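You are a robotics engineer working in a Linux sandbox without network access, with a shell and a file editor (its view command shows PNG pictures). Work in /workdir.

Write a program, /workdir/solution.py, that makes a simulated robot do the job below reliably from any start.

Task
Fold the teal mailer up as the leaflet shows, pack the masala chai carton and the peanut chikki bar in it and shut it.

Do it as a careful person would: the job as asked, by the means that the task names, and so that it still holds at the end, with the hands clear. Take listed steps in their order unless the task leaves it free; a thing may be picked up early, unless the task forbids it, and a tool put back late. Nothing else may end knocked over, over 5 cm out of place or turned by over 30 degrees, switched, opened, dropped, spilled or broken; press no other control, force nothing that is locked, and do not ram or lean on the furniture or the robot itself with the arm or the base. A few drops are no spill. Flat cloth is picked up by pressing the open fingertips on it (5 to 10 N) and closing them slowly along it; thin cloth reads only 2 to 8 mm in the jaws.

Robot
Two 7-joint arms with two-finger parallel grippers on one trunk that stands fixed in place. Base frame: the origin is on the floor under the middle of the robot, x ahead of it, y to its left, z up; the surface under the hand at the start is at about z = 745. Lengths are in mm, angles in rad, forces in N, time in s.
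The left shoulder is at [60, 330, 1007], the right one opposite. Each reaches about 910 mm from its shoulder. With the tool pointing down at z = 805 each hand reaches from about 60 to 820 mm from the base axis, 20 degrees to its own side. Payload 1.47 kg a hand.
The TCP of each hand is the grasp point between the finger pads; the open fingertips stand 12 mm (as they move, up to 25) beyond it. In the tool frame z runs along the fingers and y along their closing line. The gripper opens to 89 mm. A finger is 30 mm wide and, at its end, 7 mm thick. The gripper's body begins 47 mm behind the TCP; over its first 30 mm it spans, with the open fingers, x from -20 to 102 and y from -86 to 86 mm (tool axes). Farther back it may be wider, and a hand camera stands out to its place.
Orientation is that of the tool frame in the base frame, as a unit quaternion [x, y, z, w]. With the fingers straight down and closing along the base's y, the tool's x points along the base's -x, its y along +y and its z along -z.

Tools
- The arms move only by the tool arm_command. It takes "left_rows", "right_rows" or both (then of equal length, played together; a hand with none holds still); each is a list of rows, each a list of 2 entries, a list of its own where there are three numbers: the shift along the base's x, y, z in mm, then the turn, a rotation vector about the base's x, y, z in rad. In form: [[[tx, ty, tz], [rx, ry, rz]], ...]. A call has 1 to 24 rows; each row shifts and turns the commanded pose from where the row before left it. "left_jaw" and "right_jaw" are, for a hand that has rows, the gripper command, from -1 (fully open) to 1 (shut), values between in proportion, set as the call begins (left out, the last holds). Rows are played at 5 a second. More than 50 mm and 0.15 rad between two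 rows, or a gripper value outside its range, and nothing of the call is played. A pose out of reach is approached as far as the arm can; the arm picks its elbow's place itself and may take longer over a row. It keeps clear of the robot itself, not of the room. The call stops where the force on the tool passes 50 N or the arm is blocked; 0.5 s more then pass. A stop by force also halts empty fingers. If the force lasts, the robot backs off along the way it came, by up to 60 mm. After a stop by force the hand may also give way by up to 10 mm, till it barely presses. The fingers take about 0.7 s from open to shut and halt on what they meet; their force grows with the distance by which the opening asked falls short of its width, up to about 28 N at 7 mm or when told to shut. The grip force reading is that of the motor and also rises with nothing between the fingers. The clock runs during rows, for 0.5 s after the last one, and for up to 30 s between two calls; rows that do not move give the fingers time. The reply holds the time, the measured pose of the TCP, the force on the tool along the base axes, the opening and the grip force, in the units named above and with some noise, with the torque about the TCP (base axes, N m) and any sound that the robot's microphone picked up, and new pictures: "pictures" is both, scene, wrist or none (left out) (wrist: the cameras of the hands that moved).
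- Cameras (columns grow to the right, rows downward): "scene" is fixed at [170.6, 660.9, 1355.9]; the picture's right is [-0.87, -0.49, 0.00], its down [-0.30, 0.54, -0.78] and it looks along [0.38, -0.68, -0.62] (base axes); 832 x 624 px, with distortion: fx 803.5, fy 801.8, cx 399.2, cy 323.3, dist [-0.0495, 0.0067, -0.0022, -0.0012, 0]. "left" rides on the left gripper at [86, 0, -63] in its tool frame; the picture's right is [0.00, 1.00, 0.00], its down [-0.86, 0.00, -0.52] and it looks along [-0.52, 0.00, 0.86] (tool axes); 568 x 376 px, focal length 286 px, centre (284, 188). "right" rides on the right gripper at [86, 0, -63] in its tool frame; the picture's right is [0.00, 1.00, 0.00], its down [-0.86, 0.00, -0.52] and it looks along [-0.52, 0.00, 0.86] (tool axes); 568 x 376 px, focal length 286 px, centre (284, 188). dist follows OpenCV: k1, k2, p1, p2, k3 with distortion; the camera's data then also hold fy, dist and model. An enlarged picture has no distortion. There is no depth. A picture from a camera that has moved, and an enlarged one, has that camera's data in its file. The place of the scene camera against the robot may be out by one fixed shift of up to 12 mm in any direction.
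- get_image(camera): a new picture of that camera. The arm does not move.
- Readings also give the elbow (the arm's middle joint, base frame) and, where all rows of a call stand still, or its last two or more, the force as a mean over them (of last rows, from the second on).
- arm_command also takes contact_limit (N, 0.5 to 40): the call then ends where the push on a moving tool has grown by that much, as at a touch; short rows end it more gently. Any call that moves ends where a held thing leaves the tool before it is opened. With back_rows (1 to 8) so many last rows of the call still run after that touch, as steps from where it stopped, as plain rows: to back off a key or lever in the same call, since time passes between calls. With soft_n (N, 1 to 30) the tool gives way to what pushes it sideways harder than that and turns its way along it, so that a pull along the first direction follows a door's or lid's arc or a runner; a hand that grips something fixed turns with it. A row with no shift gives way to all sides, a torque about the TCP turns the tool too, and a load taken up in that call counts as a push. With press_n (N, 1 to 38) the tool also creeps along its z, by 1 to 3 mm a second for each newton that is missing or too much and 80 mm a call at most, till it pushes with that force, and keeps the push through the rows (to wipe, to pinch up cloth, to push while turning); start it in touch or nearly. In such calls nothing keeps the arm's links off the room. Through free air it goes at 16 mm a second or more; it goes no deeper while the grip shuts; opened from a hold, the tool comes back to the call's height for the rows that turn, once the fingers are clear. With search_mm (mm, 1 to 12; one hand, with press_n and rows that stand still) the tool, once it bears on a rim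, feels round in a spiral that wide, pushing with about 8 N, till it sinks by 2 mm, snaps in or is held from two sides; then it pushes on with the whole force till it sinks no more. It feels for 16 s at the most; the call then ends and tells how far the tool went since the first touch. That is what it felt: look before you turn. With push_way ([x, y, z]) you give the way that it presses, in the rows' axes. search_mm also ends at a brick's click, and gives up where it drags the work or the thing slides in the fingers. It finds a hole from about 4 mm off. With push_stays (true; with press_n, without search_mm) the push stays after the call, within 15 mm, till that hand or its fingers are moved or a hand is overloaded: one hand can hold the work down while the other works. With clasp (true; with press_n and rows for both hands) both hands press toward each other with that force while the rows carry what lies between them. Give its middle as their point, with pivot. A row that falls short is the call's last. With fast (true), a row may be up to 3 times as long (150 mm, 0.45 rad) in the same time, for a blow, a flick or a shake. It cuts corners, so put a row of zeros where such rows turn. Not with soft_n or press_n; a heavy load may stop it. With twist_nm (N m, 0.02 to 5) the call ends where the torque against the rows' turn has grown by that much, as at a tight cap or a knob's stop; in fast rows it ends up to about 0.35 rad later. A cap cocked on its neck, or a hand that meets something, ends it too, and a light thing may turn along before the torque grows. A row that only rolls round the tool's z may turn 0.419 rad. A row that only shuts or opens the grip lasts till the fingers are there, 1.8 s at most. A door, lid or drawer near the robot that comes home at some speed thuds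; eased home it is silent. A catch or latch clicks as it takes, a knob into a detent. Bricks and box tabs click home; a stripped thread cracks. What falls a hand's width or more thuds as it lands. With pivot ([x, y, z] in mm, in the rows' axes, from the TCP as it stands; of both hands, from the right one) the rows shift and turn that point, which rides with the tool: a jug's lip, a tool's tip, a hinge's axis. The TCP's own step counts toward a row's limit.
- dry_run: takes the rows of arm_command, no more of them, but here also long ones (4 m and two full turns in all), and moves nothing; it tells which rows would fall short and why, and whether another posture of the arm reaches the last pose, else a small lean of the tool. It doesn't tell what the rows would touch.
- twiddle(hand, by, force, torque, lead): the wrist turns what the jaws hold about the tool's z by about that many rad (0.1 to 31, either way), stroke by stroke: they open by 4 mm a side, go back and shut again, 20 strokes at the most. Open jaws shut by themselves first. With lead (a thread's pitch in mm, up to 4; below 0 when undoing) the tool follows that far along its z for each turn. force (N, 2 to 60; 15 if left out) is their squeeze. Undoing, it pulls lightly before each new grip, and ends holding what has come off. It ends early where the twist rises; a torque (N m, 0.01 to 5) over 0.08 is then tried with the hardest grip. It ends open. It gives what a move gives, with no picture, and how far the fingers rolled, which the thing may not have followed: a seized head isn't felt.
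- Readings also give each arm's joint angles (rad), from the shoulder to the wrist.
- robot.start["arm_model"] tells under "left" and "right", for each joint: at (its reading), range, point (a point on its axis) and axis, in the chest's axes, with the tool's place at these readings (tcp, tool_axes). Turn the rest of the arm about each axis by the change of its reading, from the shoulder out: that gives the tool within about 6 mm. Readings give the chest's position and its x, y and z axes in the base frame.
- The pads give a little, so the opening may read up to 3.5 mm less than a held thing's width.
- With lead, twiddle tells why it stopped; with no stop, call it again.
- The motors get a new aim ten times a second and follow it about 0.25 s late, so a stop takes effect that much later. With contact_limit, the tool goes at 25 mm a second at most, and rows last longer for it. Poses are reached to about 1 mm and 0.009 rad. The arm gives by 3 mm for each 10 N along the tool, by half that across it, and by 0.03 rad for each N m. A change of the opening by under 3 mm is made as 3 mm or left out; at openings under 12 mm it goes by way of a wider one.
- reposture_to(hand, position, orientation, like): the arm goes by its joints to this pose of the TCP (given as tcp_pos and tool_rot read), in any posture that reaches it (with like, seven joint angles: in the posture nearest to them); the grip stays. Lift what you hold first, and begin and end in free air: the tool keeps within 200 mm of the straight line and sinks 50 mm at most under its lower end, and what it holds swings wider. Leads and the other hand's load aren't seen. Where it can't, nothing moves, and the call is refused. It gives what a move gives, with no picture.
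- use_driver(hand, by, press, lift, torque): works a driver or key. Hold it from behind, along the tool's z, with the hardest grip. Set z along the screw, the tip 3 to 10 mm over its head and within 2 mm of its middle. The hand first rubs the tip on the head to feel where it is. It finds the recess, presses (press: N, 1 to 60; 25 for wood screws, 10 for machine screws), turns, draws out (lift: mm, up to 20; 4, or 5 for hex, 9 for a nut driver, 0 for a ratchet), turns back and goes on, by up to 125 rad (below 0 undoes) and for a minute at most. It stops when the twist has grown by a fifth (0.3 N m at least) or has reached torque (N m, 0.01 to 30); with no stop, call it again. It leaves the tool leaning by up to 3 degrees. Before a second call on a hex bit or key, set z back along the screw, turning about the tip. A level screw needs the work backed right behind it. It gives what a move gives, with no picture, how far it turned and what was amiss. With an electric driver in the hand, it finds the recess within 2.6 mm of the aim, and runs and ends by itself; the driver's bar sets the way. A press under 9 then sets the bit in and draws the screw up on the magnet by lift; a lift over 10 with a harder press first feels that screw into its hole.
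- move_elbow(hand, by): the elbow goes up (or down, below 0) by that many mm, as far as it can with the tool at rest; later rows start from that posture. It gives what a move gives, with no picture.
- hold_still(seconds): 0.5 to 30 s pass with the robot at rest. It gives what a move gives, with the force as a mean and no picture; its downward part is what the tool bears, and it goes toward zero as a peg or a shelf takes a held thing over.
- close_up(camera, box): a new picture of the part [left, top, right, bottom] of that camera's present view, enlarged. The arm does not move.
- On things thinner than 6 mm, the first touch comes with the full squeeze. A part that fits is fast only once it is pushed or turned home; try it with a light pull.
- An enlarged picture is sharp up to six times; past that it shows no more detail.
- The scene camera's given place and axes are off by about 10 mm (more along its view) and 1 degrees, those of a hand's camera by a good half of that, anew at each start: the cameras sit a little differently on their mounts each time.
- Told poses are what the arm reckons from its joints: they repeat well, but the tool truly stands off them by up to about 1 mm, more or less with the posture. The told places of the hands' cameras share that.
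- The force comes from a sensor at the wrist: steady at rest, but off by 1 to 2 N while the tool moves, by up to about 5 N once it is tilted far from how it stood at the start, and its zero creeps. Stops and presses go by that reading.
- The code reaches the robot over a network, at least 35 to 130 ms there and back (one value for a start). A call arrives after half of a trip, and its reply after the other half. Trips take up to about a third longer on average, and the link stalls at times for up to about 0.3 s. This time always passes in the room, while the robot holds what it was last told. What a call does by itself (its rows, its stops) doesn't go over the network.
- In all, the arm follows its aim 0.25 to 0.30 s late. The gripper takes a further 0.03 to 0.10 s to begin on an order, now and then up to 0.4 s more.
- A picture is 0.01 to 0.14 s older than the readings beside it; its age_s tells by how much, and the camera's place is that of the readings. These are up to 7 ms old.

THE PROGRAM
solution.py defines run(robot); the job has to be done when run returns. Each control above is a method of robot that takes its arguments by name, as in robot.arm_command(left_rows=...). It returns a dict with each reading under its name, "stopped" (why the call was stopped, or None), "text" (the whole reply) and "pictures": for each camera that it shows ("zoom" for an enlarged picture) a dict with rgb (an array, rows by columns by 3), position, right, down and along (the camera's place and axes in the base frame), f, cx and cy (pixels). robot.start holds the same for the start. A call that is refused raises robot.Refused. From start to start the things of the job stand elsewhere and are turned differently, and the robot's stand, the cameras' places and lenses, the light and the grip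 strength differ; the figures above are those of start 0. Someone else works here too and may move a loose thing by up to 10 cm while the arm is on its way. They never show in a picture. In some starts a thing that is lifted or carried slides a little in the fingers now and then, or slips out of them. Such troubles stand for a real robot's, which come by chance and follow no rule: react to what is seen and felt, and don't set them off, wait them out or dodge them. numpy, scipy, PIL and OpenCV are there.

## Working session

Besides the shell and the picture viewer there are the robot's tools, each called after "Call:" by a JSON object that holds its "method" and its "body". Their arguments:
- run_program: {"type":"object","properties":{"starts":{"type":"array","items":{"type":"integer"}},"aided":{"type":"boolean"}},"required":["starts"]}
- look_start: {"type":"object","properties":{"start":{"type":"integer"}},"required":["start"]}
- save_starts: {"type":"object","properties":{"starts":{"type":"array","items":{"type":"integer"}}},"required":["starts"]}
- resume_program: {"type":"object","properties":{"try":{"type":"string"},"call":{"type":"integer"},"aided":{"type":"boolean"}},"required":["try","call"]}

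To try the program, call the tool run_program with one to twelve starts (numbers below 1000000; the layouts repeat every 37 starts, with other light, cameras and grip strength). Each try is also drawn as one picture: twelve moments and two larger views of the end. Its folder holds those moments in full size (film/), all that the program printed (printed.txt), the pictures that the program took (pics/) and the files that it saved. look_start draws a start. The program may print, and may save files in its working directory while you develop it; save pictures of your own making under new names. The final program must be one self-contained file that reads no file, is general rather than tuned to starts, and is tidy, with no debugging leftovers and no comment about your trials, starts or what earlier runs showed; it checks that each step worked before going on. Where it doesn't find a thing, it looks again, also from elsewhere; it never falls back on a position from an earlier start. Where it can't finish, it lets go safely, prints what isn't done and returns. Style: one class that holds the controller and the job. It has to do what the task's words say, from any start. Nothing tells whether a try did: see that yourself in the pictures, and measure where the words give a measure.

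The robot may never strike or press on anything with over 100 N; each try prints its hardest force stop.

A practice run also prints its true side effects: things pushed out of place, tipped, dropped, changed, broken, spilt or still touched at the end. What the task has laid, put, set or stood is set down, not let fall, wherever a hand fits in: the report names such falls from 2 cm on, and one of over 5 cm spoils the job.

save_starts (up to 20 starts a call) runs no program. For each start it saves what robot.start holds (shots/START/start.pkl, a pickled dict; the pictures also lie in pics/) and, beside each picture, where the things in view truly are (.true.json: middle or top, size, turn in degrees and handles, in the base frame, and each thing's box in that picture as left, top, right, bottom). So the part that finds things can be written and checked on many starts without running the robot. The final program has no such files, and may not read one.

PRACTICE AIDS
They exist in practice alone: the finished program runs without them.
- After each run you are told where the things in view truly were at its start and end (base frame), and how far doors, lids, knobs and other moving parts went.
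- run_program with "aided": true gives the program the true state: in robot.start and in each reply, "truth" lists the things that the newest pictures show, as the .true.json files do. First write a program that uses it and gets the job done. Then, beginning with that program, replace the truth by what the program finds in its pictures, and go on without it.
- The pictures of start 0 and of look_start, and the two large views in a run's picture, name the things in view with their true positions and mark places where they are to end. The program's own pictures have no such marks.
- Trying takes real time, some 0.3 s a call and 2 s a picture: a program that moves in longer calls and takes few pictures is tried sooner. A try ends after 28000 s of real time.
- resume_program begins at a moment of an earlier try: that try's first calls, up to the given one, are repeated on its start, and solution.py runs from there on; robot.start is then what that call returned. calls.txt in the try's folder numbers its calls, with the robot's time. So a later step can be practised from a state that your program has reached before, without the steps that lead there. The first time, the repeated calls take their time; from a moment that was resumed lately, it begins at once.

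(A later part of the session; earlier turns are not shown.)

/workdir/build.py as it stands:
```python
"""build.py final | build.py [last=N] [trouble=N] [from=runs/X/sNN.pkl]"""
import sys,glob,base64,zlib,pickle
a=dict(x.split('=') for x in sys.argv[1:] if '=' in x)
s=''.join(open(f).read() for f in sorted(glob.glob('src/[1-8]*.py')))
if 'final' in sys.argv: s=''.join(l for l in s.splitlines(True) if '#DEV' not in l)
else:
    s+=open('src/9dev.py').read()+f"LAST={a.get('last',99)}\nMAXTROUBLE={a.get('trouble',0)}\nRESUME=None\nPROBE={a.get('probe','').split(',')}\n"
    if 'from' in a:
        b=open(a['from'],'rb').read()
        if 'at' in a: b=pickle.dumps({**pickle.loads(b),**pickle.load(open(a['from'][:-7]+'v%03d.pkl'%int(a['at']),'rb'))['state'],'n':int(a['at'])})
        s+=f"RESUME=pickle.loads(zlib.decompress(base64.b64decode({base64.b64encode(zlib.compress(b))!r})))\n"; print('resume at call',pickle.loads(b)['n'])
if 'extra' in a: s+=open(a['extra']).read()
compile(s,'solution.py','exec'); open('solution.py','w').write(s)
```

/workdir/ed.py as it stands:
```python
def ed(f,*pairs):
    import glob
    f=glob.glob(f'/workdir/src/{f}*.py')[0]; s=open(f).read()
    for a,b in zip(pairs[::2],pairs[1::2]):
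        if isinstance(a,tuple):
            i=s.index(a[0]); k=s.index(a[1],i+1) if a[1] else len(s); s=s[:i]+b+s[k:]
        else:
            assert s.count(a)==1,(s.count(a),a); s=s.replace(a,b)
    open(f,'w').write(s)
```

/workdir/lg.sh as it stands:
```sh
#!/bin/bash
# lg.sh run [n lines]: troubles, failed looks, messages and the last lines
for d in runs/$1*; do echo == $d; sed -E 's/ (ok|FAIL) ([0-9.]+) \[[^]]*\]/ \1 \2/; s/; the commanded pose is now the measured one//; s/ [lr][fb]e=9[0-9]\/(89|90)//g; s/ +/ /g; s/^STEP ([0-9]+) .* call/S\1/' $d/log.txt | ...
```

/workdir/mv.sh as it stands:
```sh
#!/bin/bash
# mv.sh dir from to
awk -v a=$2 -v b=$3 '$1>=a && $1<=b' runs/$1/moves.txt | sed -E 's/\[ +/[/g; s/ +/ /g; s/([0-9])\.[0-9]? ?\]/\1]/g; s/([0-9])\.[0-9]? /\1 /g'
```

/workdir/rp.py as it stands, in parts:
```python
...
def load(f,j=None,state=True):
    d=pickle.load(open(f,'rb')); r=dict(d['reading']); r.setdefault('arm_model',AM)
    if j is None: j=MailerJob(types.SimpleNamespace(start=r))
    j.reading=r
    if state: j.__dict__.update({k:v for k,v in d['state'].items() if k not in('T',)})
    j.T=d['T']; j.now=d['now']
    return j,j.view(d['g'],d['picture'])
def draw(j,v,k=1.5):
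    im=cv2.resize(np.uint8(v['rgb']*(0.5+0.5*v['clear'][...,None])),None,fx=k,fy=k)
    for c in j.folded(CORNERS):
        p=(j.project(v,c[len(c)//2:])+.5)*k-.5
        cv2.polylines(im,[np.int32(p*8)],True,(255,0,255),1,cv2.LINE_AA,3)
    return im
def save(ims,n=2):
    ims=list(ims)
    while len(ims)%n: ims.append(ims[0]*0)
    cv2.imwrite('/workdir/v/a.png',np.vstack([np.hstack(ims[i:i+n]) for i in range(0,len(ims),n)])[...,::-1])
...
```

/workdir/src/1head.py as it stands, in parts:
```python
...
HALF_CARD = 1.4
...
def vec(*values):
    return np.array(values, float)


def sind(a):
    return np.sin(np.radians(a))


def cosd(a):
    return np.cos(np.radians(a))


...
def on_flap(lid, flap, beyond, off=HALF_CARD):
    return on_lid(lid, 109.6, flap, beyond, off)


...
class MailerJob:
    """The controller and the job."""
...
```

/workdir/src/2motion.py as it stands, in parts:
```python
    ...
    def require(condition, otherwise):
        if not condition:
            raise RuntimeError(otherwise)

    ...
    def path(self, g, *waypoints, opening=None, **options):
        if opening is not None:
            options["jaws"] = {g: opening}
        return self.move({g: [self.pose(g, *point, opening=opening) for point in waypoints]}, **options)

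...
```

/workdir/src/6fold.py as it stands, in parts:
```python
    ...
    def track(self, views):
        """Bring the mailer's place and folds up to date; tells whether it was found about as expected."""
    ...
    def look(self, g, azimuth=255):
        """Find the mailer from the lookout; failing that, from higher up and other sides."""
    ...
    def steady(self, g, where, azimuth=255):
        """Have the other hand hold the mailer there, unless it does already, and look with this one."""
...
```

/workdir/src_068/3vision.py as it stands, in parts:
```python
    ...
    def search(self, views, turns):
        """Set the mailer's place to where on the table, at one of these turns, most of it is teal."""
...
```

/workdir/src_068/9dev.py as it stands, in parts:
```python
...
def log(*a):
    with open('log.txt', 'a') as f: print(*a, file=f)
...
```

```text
truly, parts that move: teal mailer right inner wall turns from 90 (shut) to 0 (open) degrees: 0 at the start, -0.1 to 108.8 on the way, 94 at the end; teal mailer right wall top turns from 90 (shut) to 0 (open) degrees: 0 at the start, 0 to 99.1 on the way, 85.4 at the end; teal mailer right back ear turns from 90 (shut) to 0 (open) degrees: 0 at the start, -58.2 to 165.1 on the way, 89.5 at the end; teal mailer right outer wall turns from 90 (shut) to 0 (open) degrees: -0 at the start, -0 to 90.4 on the way, 89.6 at the end; teal mailer right lid wing turns from 90 (shut) to 0 (open) degrees: 0 at the start, -0.4 to 165.7 on the way, 95.9 at the end; teal mailer left front ear turns from 90 (shut) to 0 (open) degrees: -0 at the start, -27.9 to 161.9 on the way, 89.5 at the end; teal mailer left wall top turns from 90 (shut) to 0 (open) degrees: 0 at the start, -0.2 to 99.4 on the way, 86.2 at the end; teal mailer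 left outer wall turns from 90 (shut) to 0 (open) degrees: -0 at the start, -0.8 to 90.4 on the way, 89.6 at the end
The mailer is folded, packed and shut.

start 53: the program ran to its end; ended at 657 s after 349 calls; force stops 0; side effects: none; picture: runs/070_start53/film.png
truly, at the start (base frame, mm): teal mailer middle [515.0, 84.0, 746.0], turned -106.0 degrees; masala chai carton middle [527.0, 375.0, 755.0], turned -120.0 degrees; teal mailer inside top [518.0, 83.0, 748.0], turned -106.0 degrees; peanut chikki bar middle [600.0, -195.0, 753.0], turned -76.0 degrees; teal mailer right front ear middle [400.0, -4.0, 746.0], turned to -0.0 degrees (shut 90.0, open 0.0); teal mailer right wall top middle [472.0, -70.0, 746.0], turned to 0.0 degrees (shut 90.0, open 0.0); teal mailer right inner wall middle [463.0, -103.0, 746.0], turned to 0.0 degrees (shut 90.0, open 0.0); teal mailer right outer wall middle [481.0, -37.0, 746.0], turned to -0.0 degrees (shut 90.0, open 0.0); teal mailer left front ear middle [462.0, 218.0, 746.0], turned to -0.0 degrees (shut 90.0, open 0.0); teal mailer left wall top middle [557.0, 238.0, 746.0], turned to 0.0 degrees (shut 90.0, open 0.0); teal mailer left outer wall middle [548.0, 204.0, 746.0], turned to -0.0 degrees (shut 90.0, open 0.0); teal mailer left inner wall middle [567.0, 271.0, 746.0], turned to 0.0 degrees (shut 90.0, open 0.0); teal mailer front wall middle [430.0, 107.0, 746.0], turned to 0.0 degrees (shut 90.0, open 0.0); teal mailer right back ear middle [567.0, -50.0, 746.0], turned to 0.0 degrees (shut 90.0, open 0.0); teal mailer left back ear middle [629.0, 171.0, 746.0], turned to 0.0 degrees (shut 90.0, open 0.0); teal mailer back wall middle [600.0, 60.0, 746.0], turned to -0.0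 degrees (shut 90.0, open 0.0)
truly, at the end (base frame, mm): teal mailer middle [467.0, 38.0, 746.0], turned -86.0 degrees; teal mailer right wall top middle [473.0, -52.0, 810.0], turned to 86.4 degrees (shut 90.0, open 0.0); teal mailer right lid wing middle [474.0, -40.0, 784.0], turned to 97.8 degrees (shut 90.0, open 0.0); teal mailer right outer wall middle [474.0, -55.0, 778.0], turned to 89.6 degrees (shut 90.0, open 0.0); teal mailer right inner wall middle [473.0, -48.0, 779.0], turned to 93.0 degrees (shut 90.0, open 0.0); teal mailer lid middle [468.0, 38.0, 807.0], turned to 91.5 degrees (shut 90.0, open 0.0); teal mailer front wall middle [411.0, 35.0, 778.0], turned to 89.5 degrees (shut 90.0, open 0.0); teal mailer tuck flap middle [414.0, 35.0, 777.0], turned to 88.1 degrees (shut 90.0, open 0.0); teal mailer back wall middle [523.0, 42.0, 778.0], turned to 90.9 degrees (shut 90.0, open 0.0); teal mailer left wall top middle [461.0, 128.0, 810.0], turned to 84.7 degrees (shut 90.0, open 0.0); teal mailer left lid wing middle [463.0, 119.0, 784.0], turned to 93.1 degrees (shut 90.0, open 0.0); teal mailer left inner wall middle [462.0, 125.0, 779.0], turned to 94.6 degrees (shut 90.0, open 0.0); teal mailer left outer wall middle [461.0, 132.0, 778.0], turned to 89.6 degrees (shut 90.0, open 0.0); steel gathiya die middle [586.0, -353.0, 767.0], turned 8.0 degrees; die rest middle [632.0, -346.0, 755.0], turned -82.0 degrees; brass sev die middle [678.0, -340.0, 767.0], turned 8.0 degrees
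truly, parts that move: teal mailer right front ear turns from 90 (shut) to 0 (open) degrees: -0 at the start, -25 to 160.9 on the way, 89.5 at the end; teal mailer right wall top turns from 90 (shut) to 0 (open) degrees: 0 at the start, -0.5 to 99.2 on the way, 86.4 at the end; teal mailer right inner wall turns from 90 (shut) to 0 (open) degrees: 0 at the start, 0 to 108.5 on the way, 93 at the end; teal mailer right outer wall turns from 90 (shut) to 0 (open) degrees: -0 at the start, -9.2 to 90.4 on the way, 89.6 at the end; teal mailer left front ear turns from 90 (shut) to 0 (open) degrees: -0 at the start, -25 to 160.7 on the way, 89.5 at the end; teal mailer left wall top turns from 90 (shut) to 0 (open) degrees: 0 at the start, -0.1 to 99.2 on the way, 84.7 at the end; teal mailer left outer wall turns from 90 (shut) to 0 (open) degrees: -0 at the start, -0 to 90.4 on the way, 89.6 at the end; teal mailer left inner wall turns from 90 (shut) to 0 (open) degrees: 0 at the start, -0.1 to 108.4 on the way, 94.6 at the end
Trouble in creasing the back wall: the back wall did not rise.
The mailer is folded, packed and shut.
```

```bash
cd /workdir; ./lg.sh 070 0 | cut -c1-190
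```

```text
== runs/070_start37
== runs/070_start38
== runs/070_start39
S14 TROUBLE 264 the mailer does not stay under the holding finger
S14 TROUBLE 287 the mailer does not stay under the holding finger
== runs/070_start41
S2  ! 35 ['stopped in row 12 (right hand): the force on the tool passed its limit at 50 N (the readings are from after the stop)']
S2 TROUBLE 35 the arm was stopped (stopped in row 12 (right hand): the force on the tool passed its limit at 50 N (the readings are from after the stop))
== runs/070_start44
S11 TROUBLE 196 the masala chai carton is not in the fingers
== runs/070_start45
S18 TROUBLE 301 the tuck flap is not in the box
S18 TROUBLE 317 the tuck flap is not in the box
S18 TROUBLE 333 the tuck flap is not in the box
S18 TROUBLE 349 the tuck flap is not in the box
== runs/070_start46
== runs/070_start47
S12  ! 236 ['stopped in row 3 (right hand): the held thing left the tool']
S12 TROUBLE 236 the peanut chikki bar slipped out of the fingers
== runs/070_start49
== runs/070_start50
S11  ! 196 ['stopped in row 3 (left hand): the held thing left the tool']
S11 TROUBLE 196 the masala chai carton slipped out of the fingers
S18 TROUBLE 317 the tuck flap is not in the box
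S18 TROUBLE 334 the tuck flap is not in the box
S18 TROUBLE 351 the tuck flap is not in the box
== runs/070_start52
== runs/070_start53
S3 TROUBLE 60 the back wall did not rise
S3  look 73 l FAIL 0.59 [453.5 65.2 275.9] err [-0.6 1.6 0.1 16. ] F=80/84 B=0/16
S3  look 73 l FAIL 0.59 [454.1 63. 276.7] err [-2.9 1.3 -0.7 16. ] F=80/84 B=0/16
```

```bash
cd /workdir && for s in 45 50 49; do grep -A7 "STEP 17" runs/070_start$s/log.txt | sed -E 's/ (ok|FAIL) ([0-9.]+) \[[^]]*\]/ \1 \2/; s/ [lr][fb]e=9[0-9]\/(89|90)//g; s/ +/ /g'| cut -c1-170; n=$(grep "STEP 18" runs/070_start$s/log.txt | awk '{print $(NF-2)}'); ./mv.sh 070_start$s $n $((n+6)) | cut -c1-140; done
```

```text
STEP 17 lowering the lid call 285 t 555.2
 look 288 r ok 0.95 [495.4 -84. 256.4] err [-0.1 0.6 -0.4 0. ] F=94/90 B=89/89 lid=0/-1 rT=93/83 lT=93/86 lI=86/93
 look 294 r ok 0.92 [494.6 -84.4 254.8] err [ 0.7 -0.5 0.2 0. ] F=93/90 B=92/91 lid=32/33 rT=93/83 lT=93/86 lI=86/93
STEP 18 tucking the lid in call 294 t 576.3
 look 295 r ok 0.94 [494.6 -84.5 254.8] err [ 0.6 -0.5 0.2 0. ] F=93/90 B=92/91 lid=31/33 flap=59/58 rT=93/83 lT=93/86 lI=86/93
 look 301 r ok 0.94 [496.2 -84.7 255.8] err [ 0.3 -0.2 0.2 0. ] F=93/90 B=91/90 lid=33/35 flap=68/67 rT=93/83 lT=93/86 lI=86/93
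TROUBLE 301 the tuck flap is not in the box
 look 306 r ok 0.95 [495.2 -84.2 256.5] err [-0.2 -0.2 -0.5 0. ] F=93/90 B=91/90 lid=34/35 flap=68/67 rO=83/90 rT=93/83 lT=93/86 lI=86/93
296 579 tuck_lid 1086 r[26 -35 158] F[0 -0 0] w0 l[99 -18 63] F[-0 -2 21] w0.0
297 584 tuck_lid 1087 r[27 -54 65] F[0 -1 1] w0 l[99 -18 63] F[-0 -1 21] w0.0
298 587 tuck_lid 1087 r[27 -54 65] F[0 -1 1] w0 l[99 -18 63] F[-0 -1 21] w0.0
299 588 tuck_lid 1089 r[59 -61 169] F[0 0 0] w0 l[99 -18 63] F[-0 -1 21] w0.0
300 590 park 743 r[175 10 235] F[-0 0 1] w0 l[99 -18 63] F[-0 -1 21] w0.0
STEP 17 lowering the lid call 300 t 570.5
 look 303 l ok 0.97 [497.5 -3.2 283.1] err [-0.3 -0.4 -0.1 0. ] F=94/90 B=89/89 lid=0/-1 rT=92/84 rI=86/96 lT=93/85 lI=86/94
 look 309 l ok 0.91 [497. -2.8 283. ] err [ 0.2 -0. 0. 0. ] F=94/90 B=92/91 lid=33/34 rT=92/84 rI=86/96 lT=93/85 lI=86/94
STEP 18 tucking the lid in call 309 t 591.5
 look 310 l ok 0.92 [497.5 -2.9 283.1] err [-0. -0.5 -0.1 0. ] F=94/90 B=92/91 lid=32/34 flap=67/66 rT=92/84 rI=86/96 lT=93/85 lI=86/94
 look 317 l ok 0.90 [498.8 -3.1 282.5] err [-0.3 -0.8 -0.5 0. ] F=94/90 B=91/90 lid=34/36 flap=68/67 rT=92/84 rI=86/95 lT=93/85 lI=86/94
TROUBLE 317 the tuck flap is not in the box
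 look 322 l ok 0.97 [498.6 -2.8 282.4] err [ 0. -0.6 -0.4 0. ] F=94/90 B=91/90 lid=34/36 flap=68/67 rT=92/84 rI=86/95 lT=93/85
311 595 tuck_lid 1086 r[101 -17 62] F[0 -2 21] w0 l[28 -38 150] F[0 -0 1] w0.0
312 600 tuck_lid 1087 r[101 -17 62] F[0 -2 21] w0 l[28 -54 65] F[-0 -1 3] w0.0
313 603 tuck_lid 1087 r[101 -17 62] F[0 -1 21] w0 l[28 -54 65] F[-0 -1 3] w0.0
314 604 tuck_lid 1089 r[101 -17 62] F[0 -2 21] w0 l[59 -60 169] F[0 -0 0] w0.0
315 606 park 743 r[101 -17 62] F[1 -2 21] w0 l[175 9 234] F[0 -0 0] w0.0
STEP 17 lowering the lid call 292 t 566.9
 look 295 r ok 0.98 [491.7 -5. 267.8] err [ 0. -0.7 0.2 0. ] F=93/90 B=89/89 lid=0/-1 rT=93/85 lT=93/85 lI=86/94
 look 301 r ok 0.95 [488.8 -7.6 265.3] err [-0.5 -0.8 -0.3 0. ] F=93/90 B=92/91 lid=31/33 rT=93/85 lT=93/86 lI=86/94
STEP 18 tucking the lid in call 301 t 586.5
 look 302 r ok 0.97 [488.3 -6.8 265.3] err [ 0.2 -0.3 -0.3 0. ] F=93/90 B=92/91 lid=31/33 flap=58/56 rT=93/85 lT=93/86 lI=86/94
 look 308 r ok 0.93 [490.7 -7.2 266.6] err [-0.2 -0.7 0.4 0. ] F=99/90 B=90/90 lid=73/73 flap=130/102 rT=93/85 lT=93/86 lI=86/93
 look 314 r ok 0.96 [490.3 -7.4 266.7] err [-0.4 -0.4 0.3 0. ] F=99/90 B=92/91 lid=90/92 flap=88/88 rT=93/85 lT=93/86 lI=86/93
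303 589 tuck_lid 1086 r[27 -36 159] F[0 0 0] w0 l[100 -18 63] F[-0 -2 21] w0.0
304 595 tuck_lid 1087 r[27 -53 65] F[-0 -2 0] w0 l[99 -18 63] F[-0 -1 21] w0.0
305 597 tuck_lid 1087 r[27 -53 65] F[0 -1 0] w0 l[99 -18 63] F[-0 -1 21] w0.0
306 599 tuck_lid 1089 r[59 -59 168] F[0 0 0] w0 l[99 -18 63] F[-0 -1 20] w0.0
307 600 park 743 r[174 9 235] F[0 0 0] w0 l[99 -18 63] F[-1 -1 21] w0.0
```

```bash
cd /workdir && cat > x.py <<'E'
def tuck(self, g):
    def against(lid, flap, off=HALF_CARD):
        corner = 4.2 * np.clip((lid + flap - 125) / 15, -1, 1) * vec(cosd(35), sind(35))
        return (28, *on_flap(lid, flap, 36, off) - corner), 0, (0, -35)
    lid, flap = self.folds["lid"] + self.folds["back"] - 90, self.folds["flap"]
    self.path(g, ((40, -30, 205), 0, (0, -15)), against(lid, flap, 25), against(lid, flap))
    for w in [against(lid + 4, 85), against(min(lid + 10, 50), 105), against(52, 110), against(58, 110), against(64, 109), against(69, 106)]:
        self.path(g, w, step=10)
    self.robot.close_up(camera='scene', box=[300,100,600,325])
    for w in [against(69, 106, 5),against(69, 106, 12), ((28, -72, 110), 0, (0, -25)), ((60, -60, 170), 0, (0, -10))]:
        self.path(g, w)
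    raise StopIteration
MailerJob.tuck_lid = tuck
E
python3 build.py from=runs/070_start45/s18.pkl at=295 probe=tuck extra=x.py
```

```text
resume at call 295
```

Call:
{"method": "resume_program", "body": {"try": "070_start45", "call": 295, "aided": true}}

```text
start 45: the program ran to its end; ended at 592 s after 45 calls; force stops 0; side effects: gift box left roll is still touched; picture: runs/071_start45/film.png
truly, at the start (base frame, mm): teal mailer middle [525.0, -143.0, 746.0], turned -81.0 degrees; masala chai carton middle [672.0, 97.0, 755.0], turned 68.0 degrees; teal mailer inside top [529.0, -143.0, 748.0], turned -81.0 degrees; peanut chikki bar middle [392.0, -536.0, 753.0], turned 92.0 degrees; teal mailer right front ear middle [458.0, -270.0, 746.0], turned to -0.0 degrees (shut 90.0, open 0.0); teal mailer front wall middle [439.0, -157.0, 746.0], turned to 0.0 degrees (shut 90.0, open 0.0); teal mailer right outer wall middle [545.0, -267.0, 746.0], turned to -0.0 degrees (shut 90.0, open 0.0); teal mailer right wall top middle [550.0, -301.0, 746.0], turned to 0.0 degrees (shut 90.0, open 0.0); teal mailer right inner wall middle [556.0, -335.0, 746.0], turned to 0.0 degrees (shut 90.0, open 0.0); teal mailer left front ear middle [422.0, -43.0, 746.0], turned to -0.0 degrees (shut 90.0, open 0.0); teal mailer right back ear middle [629.0, -243.0, 746.0], turned to 0.0 degrees (shut 90.0, open 0.0); teal mailer back wall middle [613.0, -129.0, 746.0], turned to -0.0 degrees (shut 90.0, open 0.0); teal mailer left outer wall middle [506.0, -20.0, 746.0], turned to -0.0 degrees (shut 90.0, open 0.0)
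truly, at the end (base frame, mm): teal mailer middle [495.0, -85.0, 746.0], turned -105.0 degrees; peanut chikki bar middle [483.0, -117.0, 756.0], turned 75.0 degrees; teal mailer left wall top middle [518.0, 2.0, 810.0], turned to 86.3 degrees (shut 90.0, open 0.0); teal mailer left lid wing middle [513.0, -6.0, 805.0], turned to 93.7 degrees (shut 90.0, open 0.0); teal mailer left outer wall middle [519.0, 5.0, 778.0], turned to 90.1 degrees (shut 90.0, open 0.0); teal mailer lid middle [500.0, -86.0, 826.0], turned to 72.3 degrees (shut 90.0, open 0.0); teal mailer tuck flap middle [446.0, -72.0, 815.0], turned to 101.6 degrees (shut 90.0, open 0.0); teal mailer front wall middle [440.0, -71.0, 778.0], turned to 89.7 degrees (shut 90.0, open 0.0); teal mailer back wall middle [550.0, -99.0, 778.0], turned to 89.7 degrees (shut 90.0, open 0.0); teal mailer right wall top middle [473.0, -172.0, 810.0], turned to 83.3 degrees (shut 90.0, open 0.0); teal mailer right lid wing middle [472.0, -162.0, 805.0], turned to 93.5 degrees (shut 90.0, open 0.0); teal mailer right inner wall middle [474.0, -169.0, 779.0], turned to 96.0 degrees (shut 90.0, open 0.0); teal mailer right outer wall middle [472.0, -176.0, 778.0], turned to 89.6 degrees (shut 90.0, open 0.0)
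truly, parts that move: teal mailer right front ear turns from 90 (shut) to 0 (open) degrees: -0 at the start, -25.3 to 162.3 on the way, 89.5 at the end; teal mailer front wall turns from 90 (shut) to 0 (open) degrees: 0 at the start, 0 to 145.6 on the way, 89.7 at the end; teal mailer right outer wall turns from 90 (shut) to 0 (open) degrees: -0 at the start, -0 to 90.4 on the way, 89.6 at the end; teal mailer right wall top turns from 90 (shut) to 0 (open) degrees: 0 at the start, 0 to 99.3 on the way, 83.3 at the end; teal mailer right inner wall turns from 90 (shut) to 0 (open) degrees: 0 at the start, 0 to 109 on the way, 96 at the end; teal mailer left front ear turns from 90 (shut) to 0 (open) degrees: -0 at the start, -25.3 to 160.4 on the way, 89.7 at the end; teal mailer right back ear turns from 90 (shut) to 0 (open) degrees: 0 at the start, -49.9 to 162.6 on the way, 89.5 at the end; teal mailer back wall turns from 90 (shut) to 0 (open) degrees: -0 at the start, -0 to 153.9 on the way, 89.7 at the end
stopped at step 18
```

```bash
cd /workdir && d=$(ls -d runs/071*); sed -E 's/ [lr]([fb]e|O|T|I)=[0-9.]+//g' $d/log.txt | cut -c1-150; ./mv.sh ${d#runs/} 0 999 | cut -c1-60; ls $d/pics | tail -40 | grep png | tr '\n' ' '
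```

```text
STEP 18 tucking the lid in call 295 t 576.8
  probe 296 ('tuck', 1393) 0 F=90.1 B=90.8 lid=33.3 flap=59.5 rw=93.5 lw=93.7
  probe 300 ('tuck', 1395) 0 F=90.1 B=90.7 lid=39.2 flap=82.2 rw=93.5 lw=93.7
  probe 304 ('tuck', 1395) 0 F=90.1 B=89.9 lid=49.1 flap=101.8 rw=93.5 lw=93.7
  probe 308 ('tuck', 1395) 0 F=90.1 B=89.8 lid=57.5 flap=108.0 rw=93.5 lw=93.7
  probe 312 ('tuck', 1395) 0 F=90.1 B=88.9 lid=63.9 flap=107.1 rw=93.5 lw=93.7
  probe 316 ('tuck', 1395) 0 F=90.1 B=88.7 lid=68.9 flap=102.9 rw=93.5 lw=93.7
  probe 320 ('tuck', 1395) 0 F=90.1 B=88.7 lid=73.5 flap=102.2 rw=93.5 lw=93.7
   ! 324 ['2.76 times; it has an f, cx and cy of its own']
  probe 325 ('tuck', 1398) 0 F=89.8 B=89.6 lid=72.5 flap=101.5 rw=93.5 lw=93.7
  probe 329 ('tuck', 1398) 0 F=89.8 B=89.7 lid=72.5 flap=101.6 rw=93.5 lw=93.7
  probe 333 ('tuck', 1398) 0 F=89.7 B=89.7 lid=72.4 flap=101.6 rw=93.5 lw=93.7
  probe 337 ('tuck', 1398) 0 F=89.7 B=89.7 lid=72.3 flap=101.6 rw=93.5 lw=93.7
296 579 tuck 1393 r[27 -36 156] F[0 0 0] w0 l[99 -18 63] F[-
300 580 tuck 1395 r[26 -41 133] F[-0 -1 1] w0 l[99 -18 63] F
304 582 tuck 1395 r[26 -43 111] F[0 -3 3] w0 l[99 -18 63] F[
308 583 tuck 1395 r[26 -47 95] F[-0 -4 3] w0 l[99 -18 63] F[
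312 584 tuck 1395 r[26 -49 85] F[1 -5 4] w0 l[99 -18 63] F[-
316 585 tuck 1395 r[26 -52 74] F[0 -4 3] w0 l[99 -18 63] F[-
320 587 tuck 1395 r[26 -54 65] F[-0 -4 2] w0 l[99 -18 63] F[
325 588 tuck 1398 r[27 -57 65] F[0 -0 0] w0 l[99 -18 63] F[-
329 589 tuck 1398 r[26 -63 66] F[0 -0 0] w0 l[99 -18 63] F[-
333 590 tuck 1398 r[27 -71 110] F[0 -0 0] w0 l[99 -18 63] F[
337 592 tuck 1398 r[58 -61 169] F[-0 -0 0] w0 l[99 -18 63] F
361_right.png 363_scene.png 364_left.png 365_right.png 367_scene.png 368_left.png 369_right.png 370_zoom.png 372_scene.png 373_left.png 374_right.png 376_scene.png 377_left.png 378_right.png 380_scene.png 381_left.png 382_right.png 384_scene.png 385_left.png 386_right.png 
```

```bash
cd /workdir && python3 - <<'E'
from rp import *
for w in (36,38,40):
  print(w)
  for L,F,a,off in [(33,60,35,1.4),(37,85,35,1.4),(43,105,35,1.4),(52,110,35,1.4),(58,110,35,1.4),(64,109,35,1.4),(68,106,35,1.4),(68,106,25,7),(68,106,15,8)]:
    p=on_flap(L,F,34,off); q=p+w*vec(cosd(a),sind(a)); d=q-(56.5,64.7); r=np.hypot(*d)
    print(L,F,p,q,round(r),round(np.degrees(np.arctan2(-d[0],d[1])+1.4/r),1))
E
```

```text
36
33 60 [-37.2 156.2] [ -7.7 176.9] 129 30.4
37 85 [-39.  135.4] [ -9.5 156. ] 113 36.6
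43 105 [-37.5 116.8] [ -8.  137.4] 97 42.4
52 110 [-41.7 100.3] [-12.2 120.9] 89 51.6
58 110 [-44.9  89.8] [-15.4 110.5] 85 58.5
64 109 [-47.5  79.2] [-18.1  99.8] 82 65.8
68 106 [-50.1  72.1] [-20.6  92.7] 82 71.0
68 106 [-55.6  72.7] [-23.   87.9] 83 74.7
68 106 [-56.6  72.8] [-21.9  82.1] 80 78.5
38
33 60 [-37.2 156.2] [ -6.1 178. ] 129 29.5
37 85 [-39.  135.4] [ -7.9 157.2] 113 35.6
43 105 [-37.5 116.8] [ -6.3 138.6] 97 41.2
52 110 [-41.7 100.3] [-10.6 122.1] 88 50.4
58 110 [-44.9  89.8] [-13.8 111.6] 84 57.2
64 109 [-47.5  79.2] [-16.4 101. ] 81 64.5
68 106 [-50.1  72.1] [-18.9  93.9] 81 69.8
68 106 [-55.6  72.7] [-21.2  88.7] 81 73.8
68 106 [-56.6  72.8] [-19.9  82.6] 78 77.8
40
33 60 [-37.2 156.2] [ -4.5 179.2] 130 28.7
37 85 [-39.  135.4] [ -6.3 158.3] 113 34.5
43 105 [-37.5 116.8] [ -4.7 139.7] 97 40.0
52 110 [-41.7 100.3] [ -8.9 123.2] 88 49.1
58 110 [-44.9  89.8] [-12.1 112.8] 84 56.0
64 109 [-47.5  79.2] [-14.8 102.1] 80 63.3
68 106 [-50.1  72.1] [-17.3  95. ] 80 68.7
68 106 [-55.6  72.7] [-19.4  89.6] 80 72.9
68 106 [-56.6  72.8] [-18.   83.1] 77 77.1
```

```bash
cd /workdir && python3 - <<'E'
from ed import ed
ed('6',('        """Lead the tuck flap behind','        self.path(g, ((28, -40, 140)'),'''        """With one fingertip on the tuck flap and one on the lid, lead the flap down behind the
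        front wall; then press the lid home."""
        def against(lid, flap, off=HALF_CARD, lean=35):
            to_middle = gap / 2 + 4.2 * np.clip((140 - lid - flap) / 30, 0, 1)
            return (28, *on_flap(lid, flap, 34, off) + to_middle * vec(cosd(lean), sind(lean))), 0, (0, -lean)

        self.steady(g, "rim", 0)
        gap, lid, flap = 37, self.folds["lid"] + self.folds["back"] - 90, self.folds["flap"]
        if lid < 62:
            self.path(g, ((40, -20, 220), 0, (0, -15)), against(lid, flap, 25), against(lid, flap, 5), opening=gap)
            self.path(g, against(lid + 4, 85), against(min(lid + 10, 50), 105), against(52, 110), against(58, 110),
                      against(64, 109), against(68, 106), against(68, 106, 7, 25), against(68, 106, 8, 14),
                      step=5, turn_step=2, dwell=15, contact_limit=14)
            self.path(g, ((28, -45, 110), 0, (0, -14)), ((60, -55, 170), 0, (0, -10)))
            self.folds.update(lid=77, flap=99)
            self.look(g, 0)
            self.require(self.folds["lid"] > 62, "the tuck flap is not in the box")
''')
E
F='s/ (ok|FAIL) ([0-9.]+) \[[^]]*\]/ \1 \2/; s/ [lr]([fb]e|T|I)=[0-9]+\/[0-9]+//g; s/ +/ /g'
grep -A9 "STEP 14" runs/070_start39/log.txt | sed -E "$F" | cut -c1-150; ./mv.sh 070_start39 238 300 | grep -E "hold" | cut -c1-120; echo; for s in 37 38 41 44 46 47 49 52 53; do n=$(grep "STEP 14" runs/070_start$s/log.txt | awk '{print $(NF-2)}'); ./mv.sh 070_start$s $n 999 | grep -E "hold 79[89]|hold 800" | sed -E 's/.*([lr]\[[0-9 -]+ 6[0-9]\] F\[[^]]*\]).*/\1/' | tr '\n' ' '; echo; done
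```

```text
STEP 14 folding the tuck flap call 243 t 442.8
 look 248 l ok 0.96 [482.9 58.2 283. ] err [-1. -0.7 -1. 0. ] F=93/nan B=90/nan flap=-1/-0
 look 251 r ok 0.86 [486.5 60.4 281.7] err [ 0.7 -3.7 0.3 0. ] F=92/90 B=91/89 flap=-2/-0
 look 254 l ok 0.95 [483.9 58. 282.8] err [-1.2 -0.6 -0.8 0. ] F=94/nan B=90/nan flap=-2/-0
 look 257 r ok 0.85 [489. 59.9 281.4] err [ 0.1 -4.1 0.6 0. ] F=92/90 B=91/89 flap=-2/-0
 look 260 l ok 0.93 [487. 57.3 282.5] err [-1.1 -1.8 -0.5 0. ] F=93/nan B=90/nan flap=-2/-0
 look 263 r ok 0.85 [489.7 59.4 281.2] err [ 0.6 -3.9 0.8 0. ] F=92/90 B=91/89 flap=-2/-0
TROUBLE 264 the mailer does not stay under the holding finger
 look 269 r ok 0.84 [489. 59.5 281.3] err [ 0.9 -3.2 0.7 0. ] F=93/nan B=90/nan flap=0/-0
 look 271 l ok 0.96 [486.8 56.7 282.4] err [-1.5 -0.5 -0.4 0. ] F=94/nan B=90/nan flap=-1/-0
249 460 hold 797 r[174 9 234] F[0 0 0] w0 l[101 -20 68] F[0 0 0] w0.0
250 462 hold 799 r[174 9 234] F[0 0 0] w0 l[100 -18 63] F[-2 -7 21] w0.0
255 467 hold 797 r[173 8 234] F[-0 0 0] w0 l[100 -20 68] F[0 0 -0] w0.0
256 469 hold 799 r[174 8 234] F[-0 0 0] w0 l[98 -17 63] F[-1 -5 21] w0.0
261 474 hold 797 r[172 6 234] F[-0 0 0] w0 l[101 -19 68] F[0 0 -0] w0.0
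262 476 hold 799 r[172 6 234] F[0 0 0] w0 l[99 -18 63] F[-3 -7 22] w0.0
272 485 hold 797 r[172 10 235] F[0 0 0] w0 l[101 -19 69] F[0 0 0] w0.0
273 487 hold 799 r[172 9 235] F[-0 0 0] w0 l[99 -17 63] F[-2 -5 21] w0.0
278 492 hold 797 r[172 8 235] F[-0 0 0] w0 l[100 -20 68] F[0 0 -0] w0.0
279 494 hold 799 r[172 8 235] F[-0 0 0] w0 l[99 -19 63] F[-1 -7 21] w0.0
284 499 hold 797 r[171 8 235] F[-0 0 0] w0 l[100 -19 69] F[0 0 -0] w0.0
285 501 hold 799 r[172 8 235] F[-0 0 0] w0 l[98 -18 63] F[-1 -8 22] w0.0
295 510 hold 797 r[173 9 235] F[0 0 0] w0 l[101 -19 68] F[0 0 -0] w0.0
296 512 hold 799 r[173 9 235] F[-0 0 0] w0 l[99 -18 63] F[-2 -6 21] w0.0

r[101 -18 62] F[4 -7 21] l[99 -20 64] F[-2 -9 22] 
r[99 -16 62] F[2 -6 22] l[99 -19 63] F[-2 -9 21] 
l[99 -18 62] F[-1 -7 21] l[99 -17 62] F[0 -2 20] 
l[99 -19 62] F[-2 -8 22] l[99 -17 62] F[-3 -7 20] l[98 -19 62] F[-0 -3 22] 
l[99 -18 63] F[-2 -7 22] l[98 -19 62] F[-0 -2 23] 
r[99 -18 63] F[1 -6 21] l[99 -19 63] F[-2 -10 19] 
r[98 -17 63] F[0 -5 21] l[99 -19 63] F[-3 -10 21] 
r[99 -18 63] F[2 -5 21] l[99 -20 62] F[-2 -9 20] 
l[100 -17 63] F[-1 -7 22] l[99 -20 63] F[-0 -2 21] 
```

```bash
cd /workdir && F='s/ (ok|FAIL) ([0-9.]+) \[[^]]*\]/ \1 \2/; s/ [lr]([fb]e|T|I)=[0-9]+\/[0-9]+//g; s/ +/ /g'
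sed -n '/STEP 1 /,/STEP 3/p' runs/070_start41/log.txt | sed -E "$F" | cut -c1-150; ./mv.sh 070_start41 30 38 | cut -c1-120; grep -E "^3[3-6] " runs/070_start41/q.txt; sed -n '/STEP 3/,/STEP 4/p' runs/070_start53/log.txt | sed -E "$F" | cut -c1-150; ./mv.sh 070_start53 44 56 | cut -c1-120; ls runs/070_start53/pics/*scene.png runs/070_start41/pics/*scene.png
```

```text
STEP 1 sliding the blank to the table's edge call 18 t 19.4
 slid to [451.6 1.9 272.5] crowding 3.0 goal [512.+5.j 272.+0.j]
 look 25 r ok 1.00 [452.8 1.8 272.8] err [ 0.8 -0.8 0.2 0. ] F=0/nan B=0/nan
STEP 2 folding up the front wall call 25 t 31.0
 look 28 r ok 1.00 [452.6 1.5 272.9] err [ 0.5 -0.7 0.1 0. ] F=-1/nan B=0/0
 look 31 l ok 1.00 [452.7 2.1 272.8] err [ 1.1 -0.8 0.2 0. ] F=-0/0 B=0/0
 ! 35 ['stopped in row 12 (right hand): the force on the tool passed its limit at 50 N (the readings are from after the stop); the commanded pose is n
TROUBLE 35 the arm was stopped (stopped in row 12 (right hand): the force on the tool passed its limit at 50 N (the readings are from after the stop);
 look 41 l ok 0.88 [459. 3. 270.7] err [ 2. -2.1 0.3 0. ] F=76/74 B=0/-0
 look 45 r ok 0.97 [457.5 2.4 270.9] err [ 1.4 -0.5 0.1 0. ] F=77/nan B=0/nan
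 look 48 l ok 0.99 [457.7 3.4 270.7] err [ 2.4 -0.7 0.3 0. ] F=77/74 B=0/-0
 look 57 l ok 0.99 [458.9 3.2 270.5] err [ 2.1 -1. 0.5 0. ] F=89/86 B=0/0
STEP 3 creasing the back wall call 57 t 85.1
30 38 hold 799 r[27 29 3] F[1 -1 21] w0 l[145 90 235] F[0 0 0] w0.0
32 41 fold_front 857 r[27 29 3] F[0 -1 22] w0 l[39 -140 18] F[-0 0 1] w0.0
33 44 fold_front 858 r[27 30 3] F[1 -1 21] w0 l[40 -95 36] F[-0 -1 -2] w0.0
34 45 fold_front 860 r[27 30 3] F[0 -0 21] w0 l[39 -44 44] F[0 -2 0] w0.0
35 48 fold_front 861 r[28 31 5] F[1 1 3] w0 l[39 -26 34] F[-1 -1 3] w0.0
37 50 let_go 1277 r[28 31 5] F[0 1 3] w0 l[38 -47 139] F[0 1 0] w0.0
38 51 release 836 r[48 34 88] F[0 0 0] w0 l[39 -47 139] F[0 0 0] w0.0
33 fold_front 858 [ 0.5  0.4  0.   2.2  1.2  0.6 -0.6] [ 210. -253. 1252.] [ 0.2  0.1  0.7  2.6 -1.2  0.5  2. ] [ 109.  286. 1297.]
34 fold_front 860 [ 0.5  0.4  0.   2.2  1.2  0.6 -0.6] [ 210. -253. 1252.] [ 0.1  0.1  0.6  2.5 -0.6  0.5  1.3] [ 141.  292. 1291.]
35 fold_front 861 [ 0.5  0.4  0.   2.2  1.2  0.6 -0.6] [ 210. -254. 1253.] [ 0.1  0.2  0.6  2.4 -0.6  0.5  1.2] [ 169.  293. 1282.]
STEP 3 creasing the back wall call 39 t 56.5
 look 44 l ok 0.99 [456.4 35. 276. ] err [1.1 0.5 0. 0. ] F=88/84 B=0/-0
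 look 60 l ok 0.99 [454.1 67.5 275.8] err [ 0.5 -0.2 0.2 0. ] F=87/84 B=15/15
TROUBLE 60 the back wall did not rise
 look 66 l ok 0.70 [454.5 64.9 275.7] err [-1. 0.6 0.3 15. ] F=96/84 B=0/16
 look 70 r ok 0.64 [453.5 65.2 275.9] err [-0.6 1.6 0.1 15. ] F=80/nan B=0/nan
 look 73 l FAIL 0.59 [453.5 65.2 275.9] err [-0.6 1.6 0.1 16. ] F=80/84 B=0/16
 look 73 l FAIL 0.59 [454.1 63. 276.7] err [-2.9 1.3 -0.7 16. ] F=80/84 B=0/16
 look 75 l ok 0.83 [454.2 66. 275.8] err [ 0.1 0.8 0.2 16. ] F=80/84 B=0/16
 look 93 l ok 0.90 [457.2 56.7 275.8] err [ 0.6 -0.3 0.2 0. ] F=81/84 B=28/28
STEP 4 folding up the back wall call 93 t 153.3
45 68 pinch 820 r[67 87 3] F[-0 -2 24] w0 l[45 -59 22] F[-0 0 0] w40.0
46 70 pinch 823 r[67 87 3] F[-0 -2 24] w0 l[44 -56 23] F[0 2 0] w2.8
47 75 crease_back 881 r[66 88 3] F[-0 -1 23] w0 l[44 11 114] F[-0 -4 0] w3.2
48 76 crease_back 881 r[66 88 3] F[-0 -1 23] w0 l[44 11 114] F[-0 -3 0] w3.2
49 78 crease_back 882 r[67 88 3] F[-0 -1 23] w0 l[44 -33 77] F[-0 0 0] w3.2
50 79 release 836 r[90 85 73] F[-0 0 -0] w0 l[44 -34 77] F[-0 -0 0] w3.2
51 80 crease_back 885 r[206 39 116] F[-0 0 -0] w0 l[44 -34 77] F[-0 -0 0] w3.2
52 82 crease_back 887 r[236 40 116] F[0 0 -0] w0 l[43 -52 42] F[-0 -2 20] w2.8
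53 84 crease_back 888 r[236 40 116] F[0 0 0] w0 l[44 -53 40] F[-0 -0 0] w2.8
54 85 hold 797 r[159 9 8] F[-0 -0 -0] w0 l[45 -52 40] F[-0 -0 0] w2.8
55 88 hold 799 r[158 8 3] F[-1 -2 31] w0 l[45 -52 40] F[0 0 -0] w2.8
56 89 release 830 r[158 8 3] F[-1 -2 32] w0 l[45 -53 40] F[-0 -0 -0] w30.0
runs/070_start41/pics/000_scene.png
runs/070_start41/pics/044_scene.png
runs/070_start53/pics/000_scene.png
runs/070_start53/pics/076_scene.png
```

```bash
cd /workdir && python3 - <<'E'
from rp import *
a=[cv2.imread(f)[...,::-1] for f in ['runs/070_start41/pics/044_scene.png','runs/070_start53/pics/076_scene.png']]
save(a,2)
for d in ['070_start53','070_start49','070_start41']:
    s=pickle.load(open(f'runs/{d}/s03.pkl','rb')); print(s['edge'],s['place'])
E
for s in 37 38 39 44 45 46 47 49 50 52 53; do grep -E "fold_front 861" runs/070_start$s/moves.txt | tail -1;  done | sed -E 's/\[ +/[/g; s/ +/ /g; s/([0-9])\.[0-9]? ?\]/\1]/g; s/([0-9])\.[0-9]? /\1 /g'; for s in 37 38 39 41 44 45 46 47 49 50 52 53; do grep -E "crease_back 887" runs/070_start$s/moves.txt | tail -1;  done | sed -E 's/\[ +/[/g; s/ +/ /g; s/([0-9])\.[0-9]? ?\]/\1]/g; s/([0-9])\.[0-9]? /\1 /g'
```

```text
(np.complex128(376.03268787377965+40.17780749028107j), np.float64(8.0)) [457.3  35.5 276. ]
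(np.complex128(321.546330103947-71.1014655883751j), np.float64(0.5)) [400.4   2.4 270.3]
(np.complex128(377.43410938051045-41.340672738005715j), np.float64(2.5)) [458.9   3.2 270.5]
36 52 fold_front 861 r[39 -27 28] F[2 -6 7] w0 l[26 30 4] F[-0 1 21] w0.0
36 54 fold_front 861 r[39 -26 29] F[0 -5 7] w0 l[27 30 3] F[1 -0 20] w0.0
36 55 fold_front 861 r[27 30 4] F[-0 0 21] w0 l[38 -27 29] F[-2 -5 7] w0.0
36 52 fold_front 861 r[26 29 4] F[-0 -0 21] w0 l[39 -27 29] F[-1 -4 6] w0.0
36 57 fold_front 861 r[40 -26 29] F[2 -5 7] w0 l[27 28 3] F[0 -0 21] w0.0
59 98 fold_front 861 r[27 29 3] F[-0 -1 21] w0 l[37 -27 28] F[-1 -5 7] w0.0
51 81 fold_front 861 r[38 -26 29] F[1 -7 5] w0 l[28 30 3] F[1 0 20] w0.0
36 56 fold_front 861 r[27 30 3] F[-0 -1 21] w0 l[39 -27 28] F[-1 -6 7] w0.0
36 56 fold_front 861 r[27 28 3] F[0 -0 20] w0 l[39 -27 29] F[-1 -5 6] w0.0
37 63 fold_front 861 r[39 -26 28] F[0 -5 7] w0 l[27 28 3] F[0 -1 21] w0.0
36 53 fold_front 861 r[27 29 3] F[0 -1 21] w0 l[39 -27 29] F[-0 -5 7] w0.0
53 83 crease_back 887 r[44 -54 33] F[0 -0 0] w2 l[206 30 116] F[0 1 0] w0.0
52 85 crease_back 887 r[45 -52 32] F[0 0 0] w2 l[195 20 116] F[0 -0 -0] w0.0
52 85 crease_back 887 r[195 40 117] F[0 0 0] w0 l[44 -55 32] F[1 0 0] w2.7
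70 111 crease_back 887 r[206 20 117] F[0 1 0] w0 l[44 -54 33] F[0 -2 0] w2.7
52 82 crease_back 887 r[195 40 117] F[-0 -0 0] w0 l[45 -54 32] F[-0 -0 1] w2.9
52 88 crease_back 887 r[45 -54 32] F[-0 0 0] w2 l[225 40 116] F[0 -0 0] w0.0
75 127 crease_back 887 r[226 40 116] F[0 0 0] w0 l[43 -54 32] F[-0 -0 0] w3.2
67 113 crease_back 887 r[44 -53 32] F[-0 -0 0] w3 l[197 -10 116] F[-0 0 -0] w0.0
53 89 crease_back 887 r[196 -39 117] F[-0 -0 0] w0 l[45 -54 33] F[-0 0 -0] w2.9
52 84 crease_back 887 r[185 19 116] F[0 -0 0] w0 l[46 -55 32] F[-0 -0 0] w2.9
53 93 crease_back 887 r[45 -52 32] F[1 1 -0] w2 l[237 19 117] F[-0 -0 0] w0.0
85 142 crease_back 887 r[196 39 117] F[0 -0 0] w0 l[44 -53 32] F[-0 -0 0] w2.8
```

View /workdir/v/a.png

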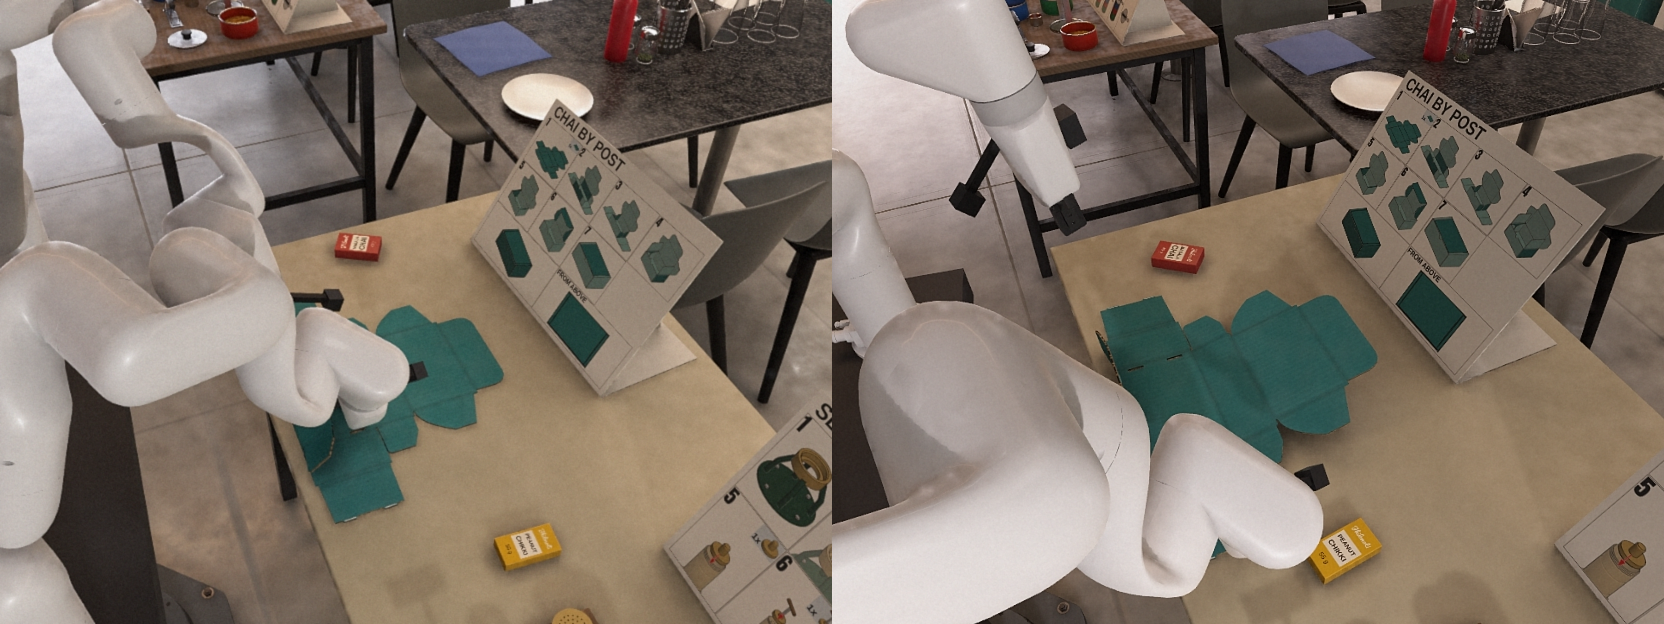

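```bash
cd /workdir && python3 - <<'E'
from rp import *
import re
ims=[]
for n in (251,254):
    j,v=load(f'runs/070_start39/v{n}.pkl'); j.track([v]); ims.append(draw(j,v,1.4))
print(j.mount)
save(ims,2)
for d in sorted(glob.glob('runs/070*')):
    E={'l':[],'r':[]}
    for l in open(d+'/log.txt'):
        m=re.search(r'look \d+ (.) ok .* err \[([^]]*)\]',l)
        if m: E[m[1]].append([float(x) for x in m[2].split()][:3])
    print(d[-2:],*[(k,np.mean(e,0),np.abs(e).max(0)) for k,e in E.items()])
E
```

```text
{1: array([ 1.2,  3.2,  4.5,  0.9, -0.1, -0.4]), -1: array([-3.2,  4.1,  6.1, -0.2, -0. ,  0.3])}
37 ('l', array([-0.3, -1. ,  0. ]), array([1.3, 1.8, 0.6])) ('r', array([-0.1, -0.4,  0.3]), array([1.4, 1.1, 0.7]))
38 ('l', array([ 0.1,  0. , -0.3]), array([1.2, 1.7, 0.9])) ('r', array([-0. ,  0.6,  0. ]), array([1.3, 1.6, 0.6]))
39 ('l', array([-0.8, -0.5, -0.4]), array([2. , 1.8, 1.3])) ('r', array([ 0.2, -2.1,  0.2]), array([1.3, 4.1, 1.3]))
41 ('l', array([ 1. , -1.1,  0. ]), array([2.4, 2.5, 0.6])) ('r', array([ 0.8, -1.1,  0.2]), array([2.9, 2. , 1.1]))
44 ('l', array([-0.1, -0.1, -0. ]), array([1.1, 1.3, 0.9])) ('r', array([ 0.3, -0.6,  0.1]), array([1.4, 2.1, 0.6]))
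45 ('l', array([ 0.1, -0.8,  0. ]), array([1.6, 2.9, 0.7])) ('r', array([-0.9, -0.7,  0. ]), array([3. , 2. , 0.8]))
46 ('l', array([ 0.7, -0.4,  0.1]), array([1.8, 1.2, 1. ])) ('r', array([-0.6, -0.4,  0.1]), array([2.1, 2.3, 0.8]))
47 ('l', array([-0.2, -0.1,  0.1]), array([1.6, 1.7, 0.6])) ('r', array([-0.4,  0.1,  0.2]), array([1.7, 1.8, 0.7]))
49 ('l', array([ 0.9, -0.3, -0. ]), array([2.6, 3.2, 0.6])) ('r', array([-0.4, -0.4,  0.2]), array([1.6, 1. , 0.7]))
50 ('l', array([ 0.4, -0.4, -0.1]), array([1.7, 1.1, 0.8])) ('r', array([-0.6, -0.3,  0.2]), array([1.9, 2.6, 0.7]))
52 ('l', array([ 0.8,  0.5, -0.4]), array([1.9, 1.1, 0.8])) ('r', array([ 0.5, -0.2, -0. ]), array([1.8, 4.9, 1.7]))
53 ('l', array([ 0. , -0.5, -0. ]), array([1.3, 1.1, 1.1])) ('r', array([-0.3, -0.6,  0. ]), array([1.6, 2.3, 0.8]))
```

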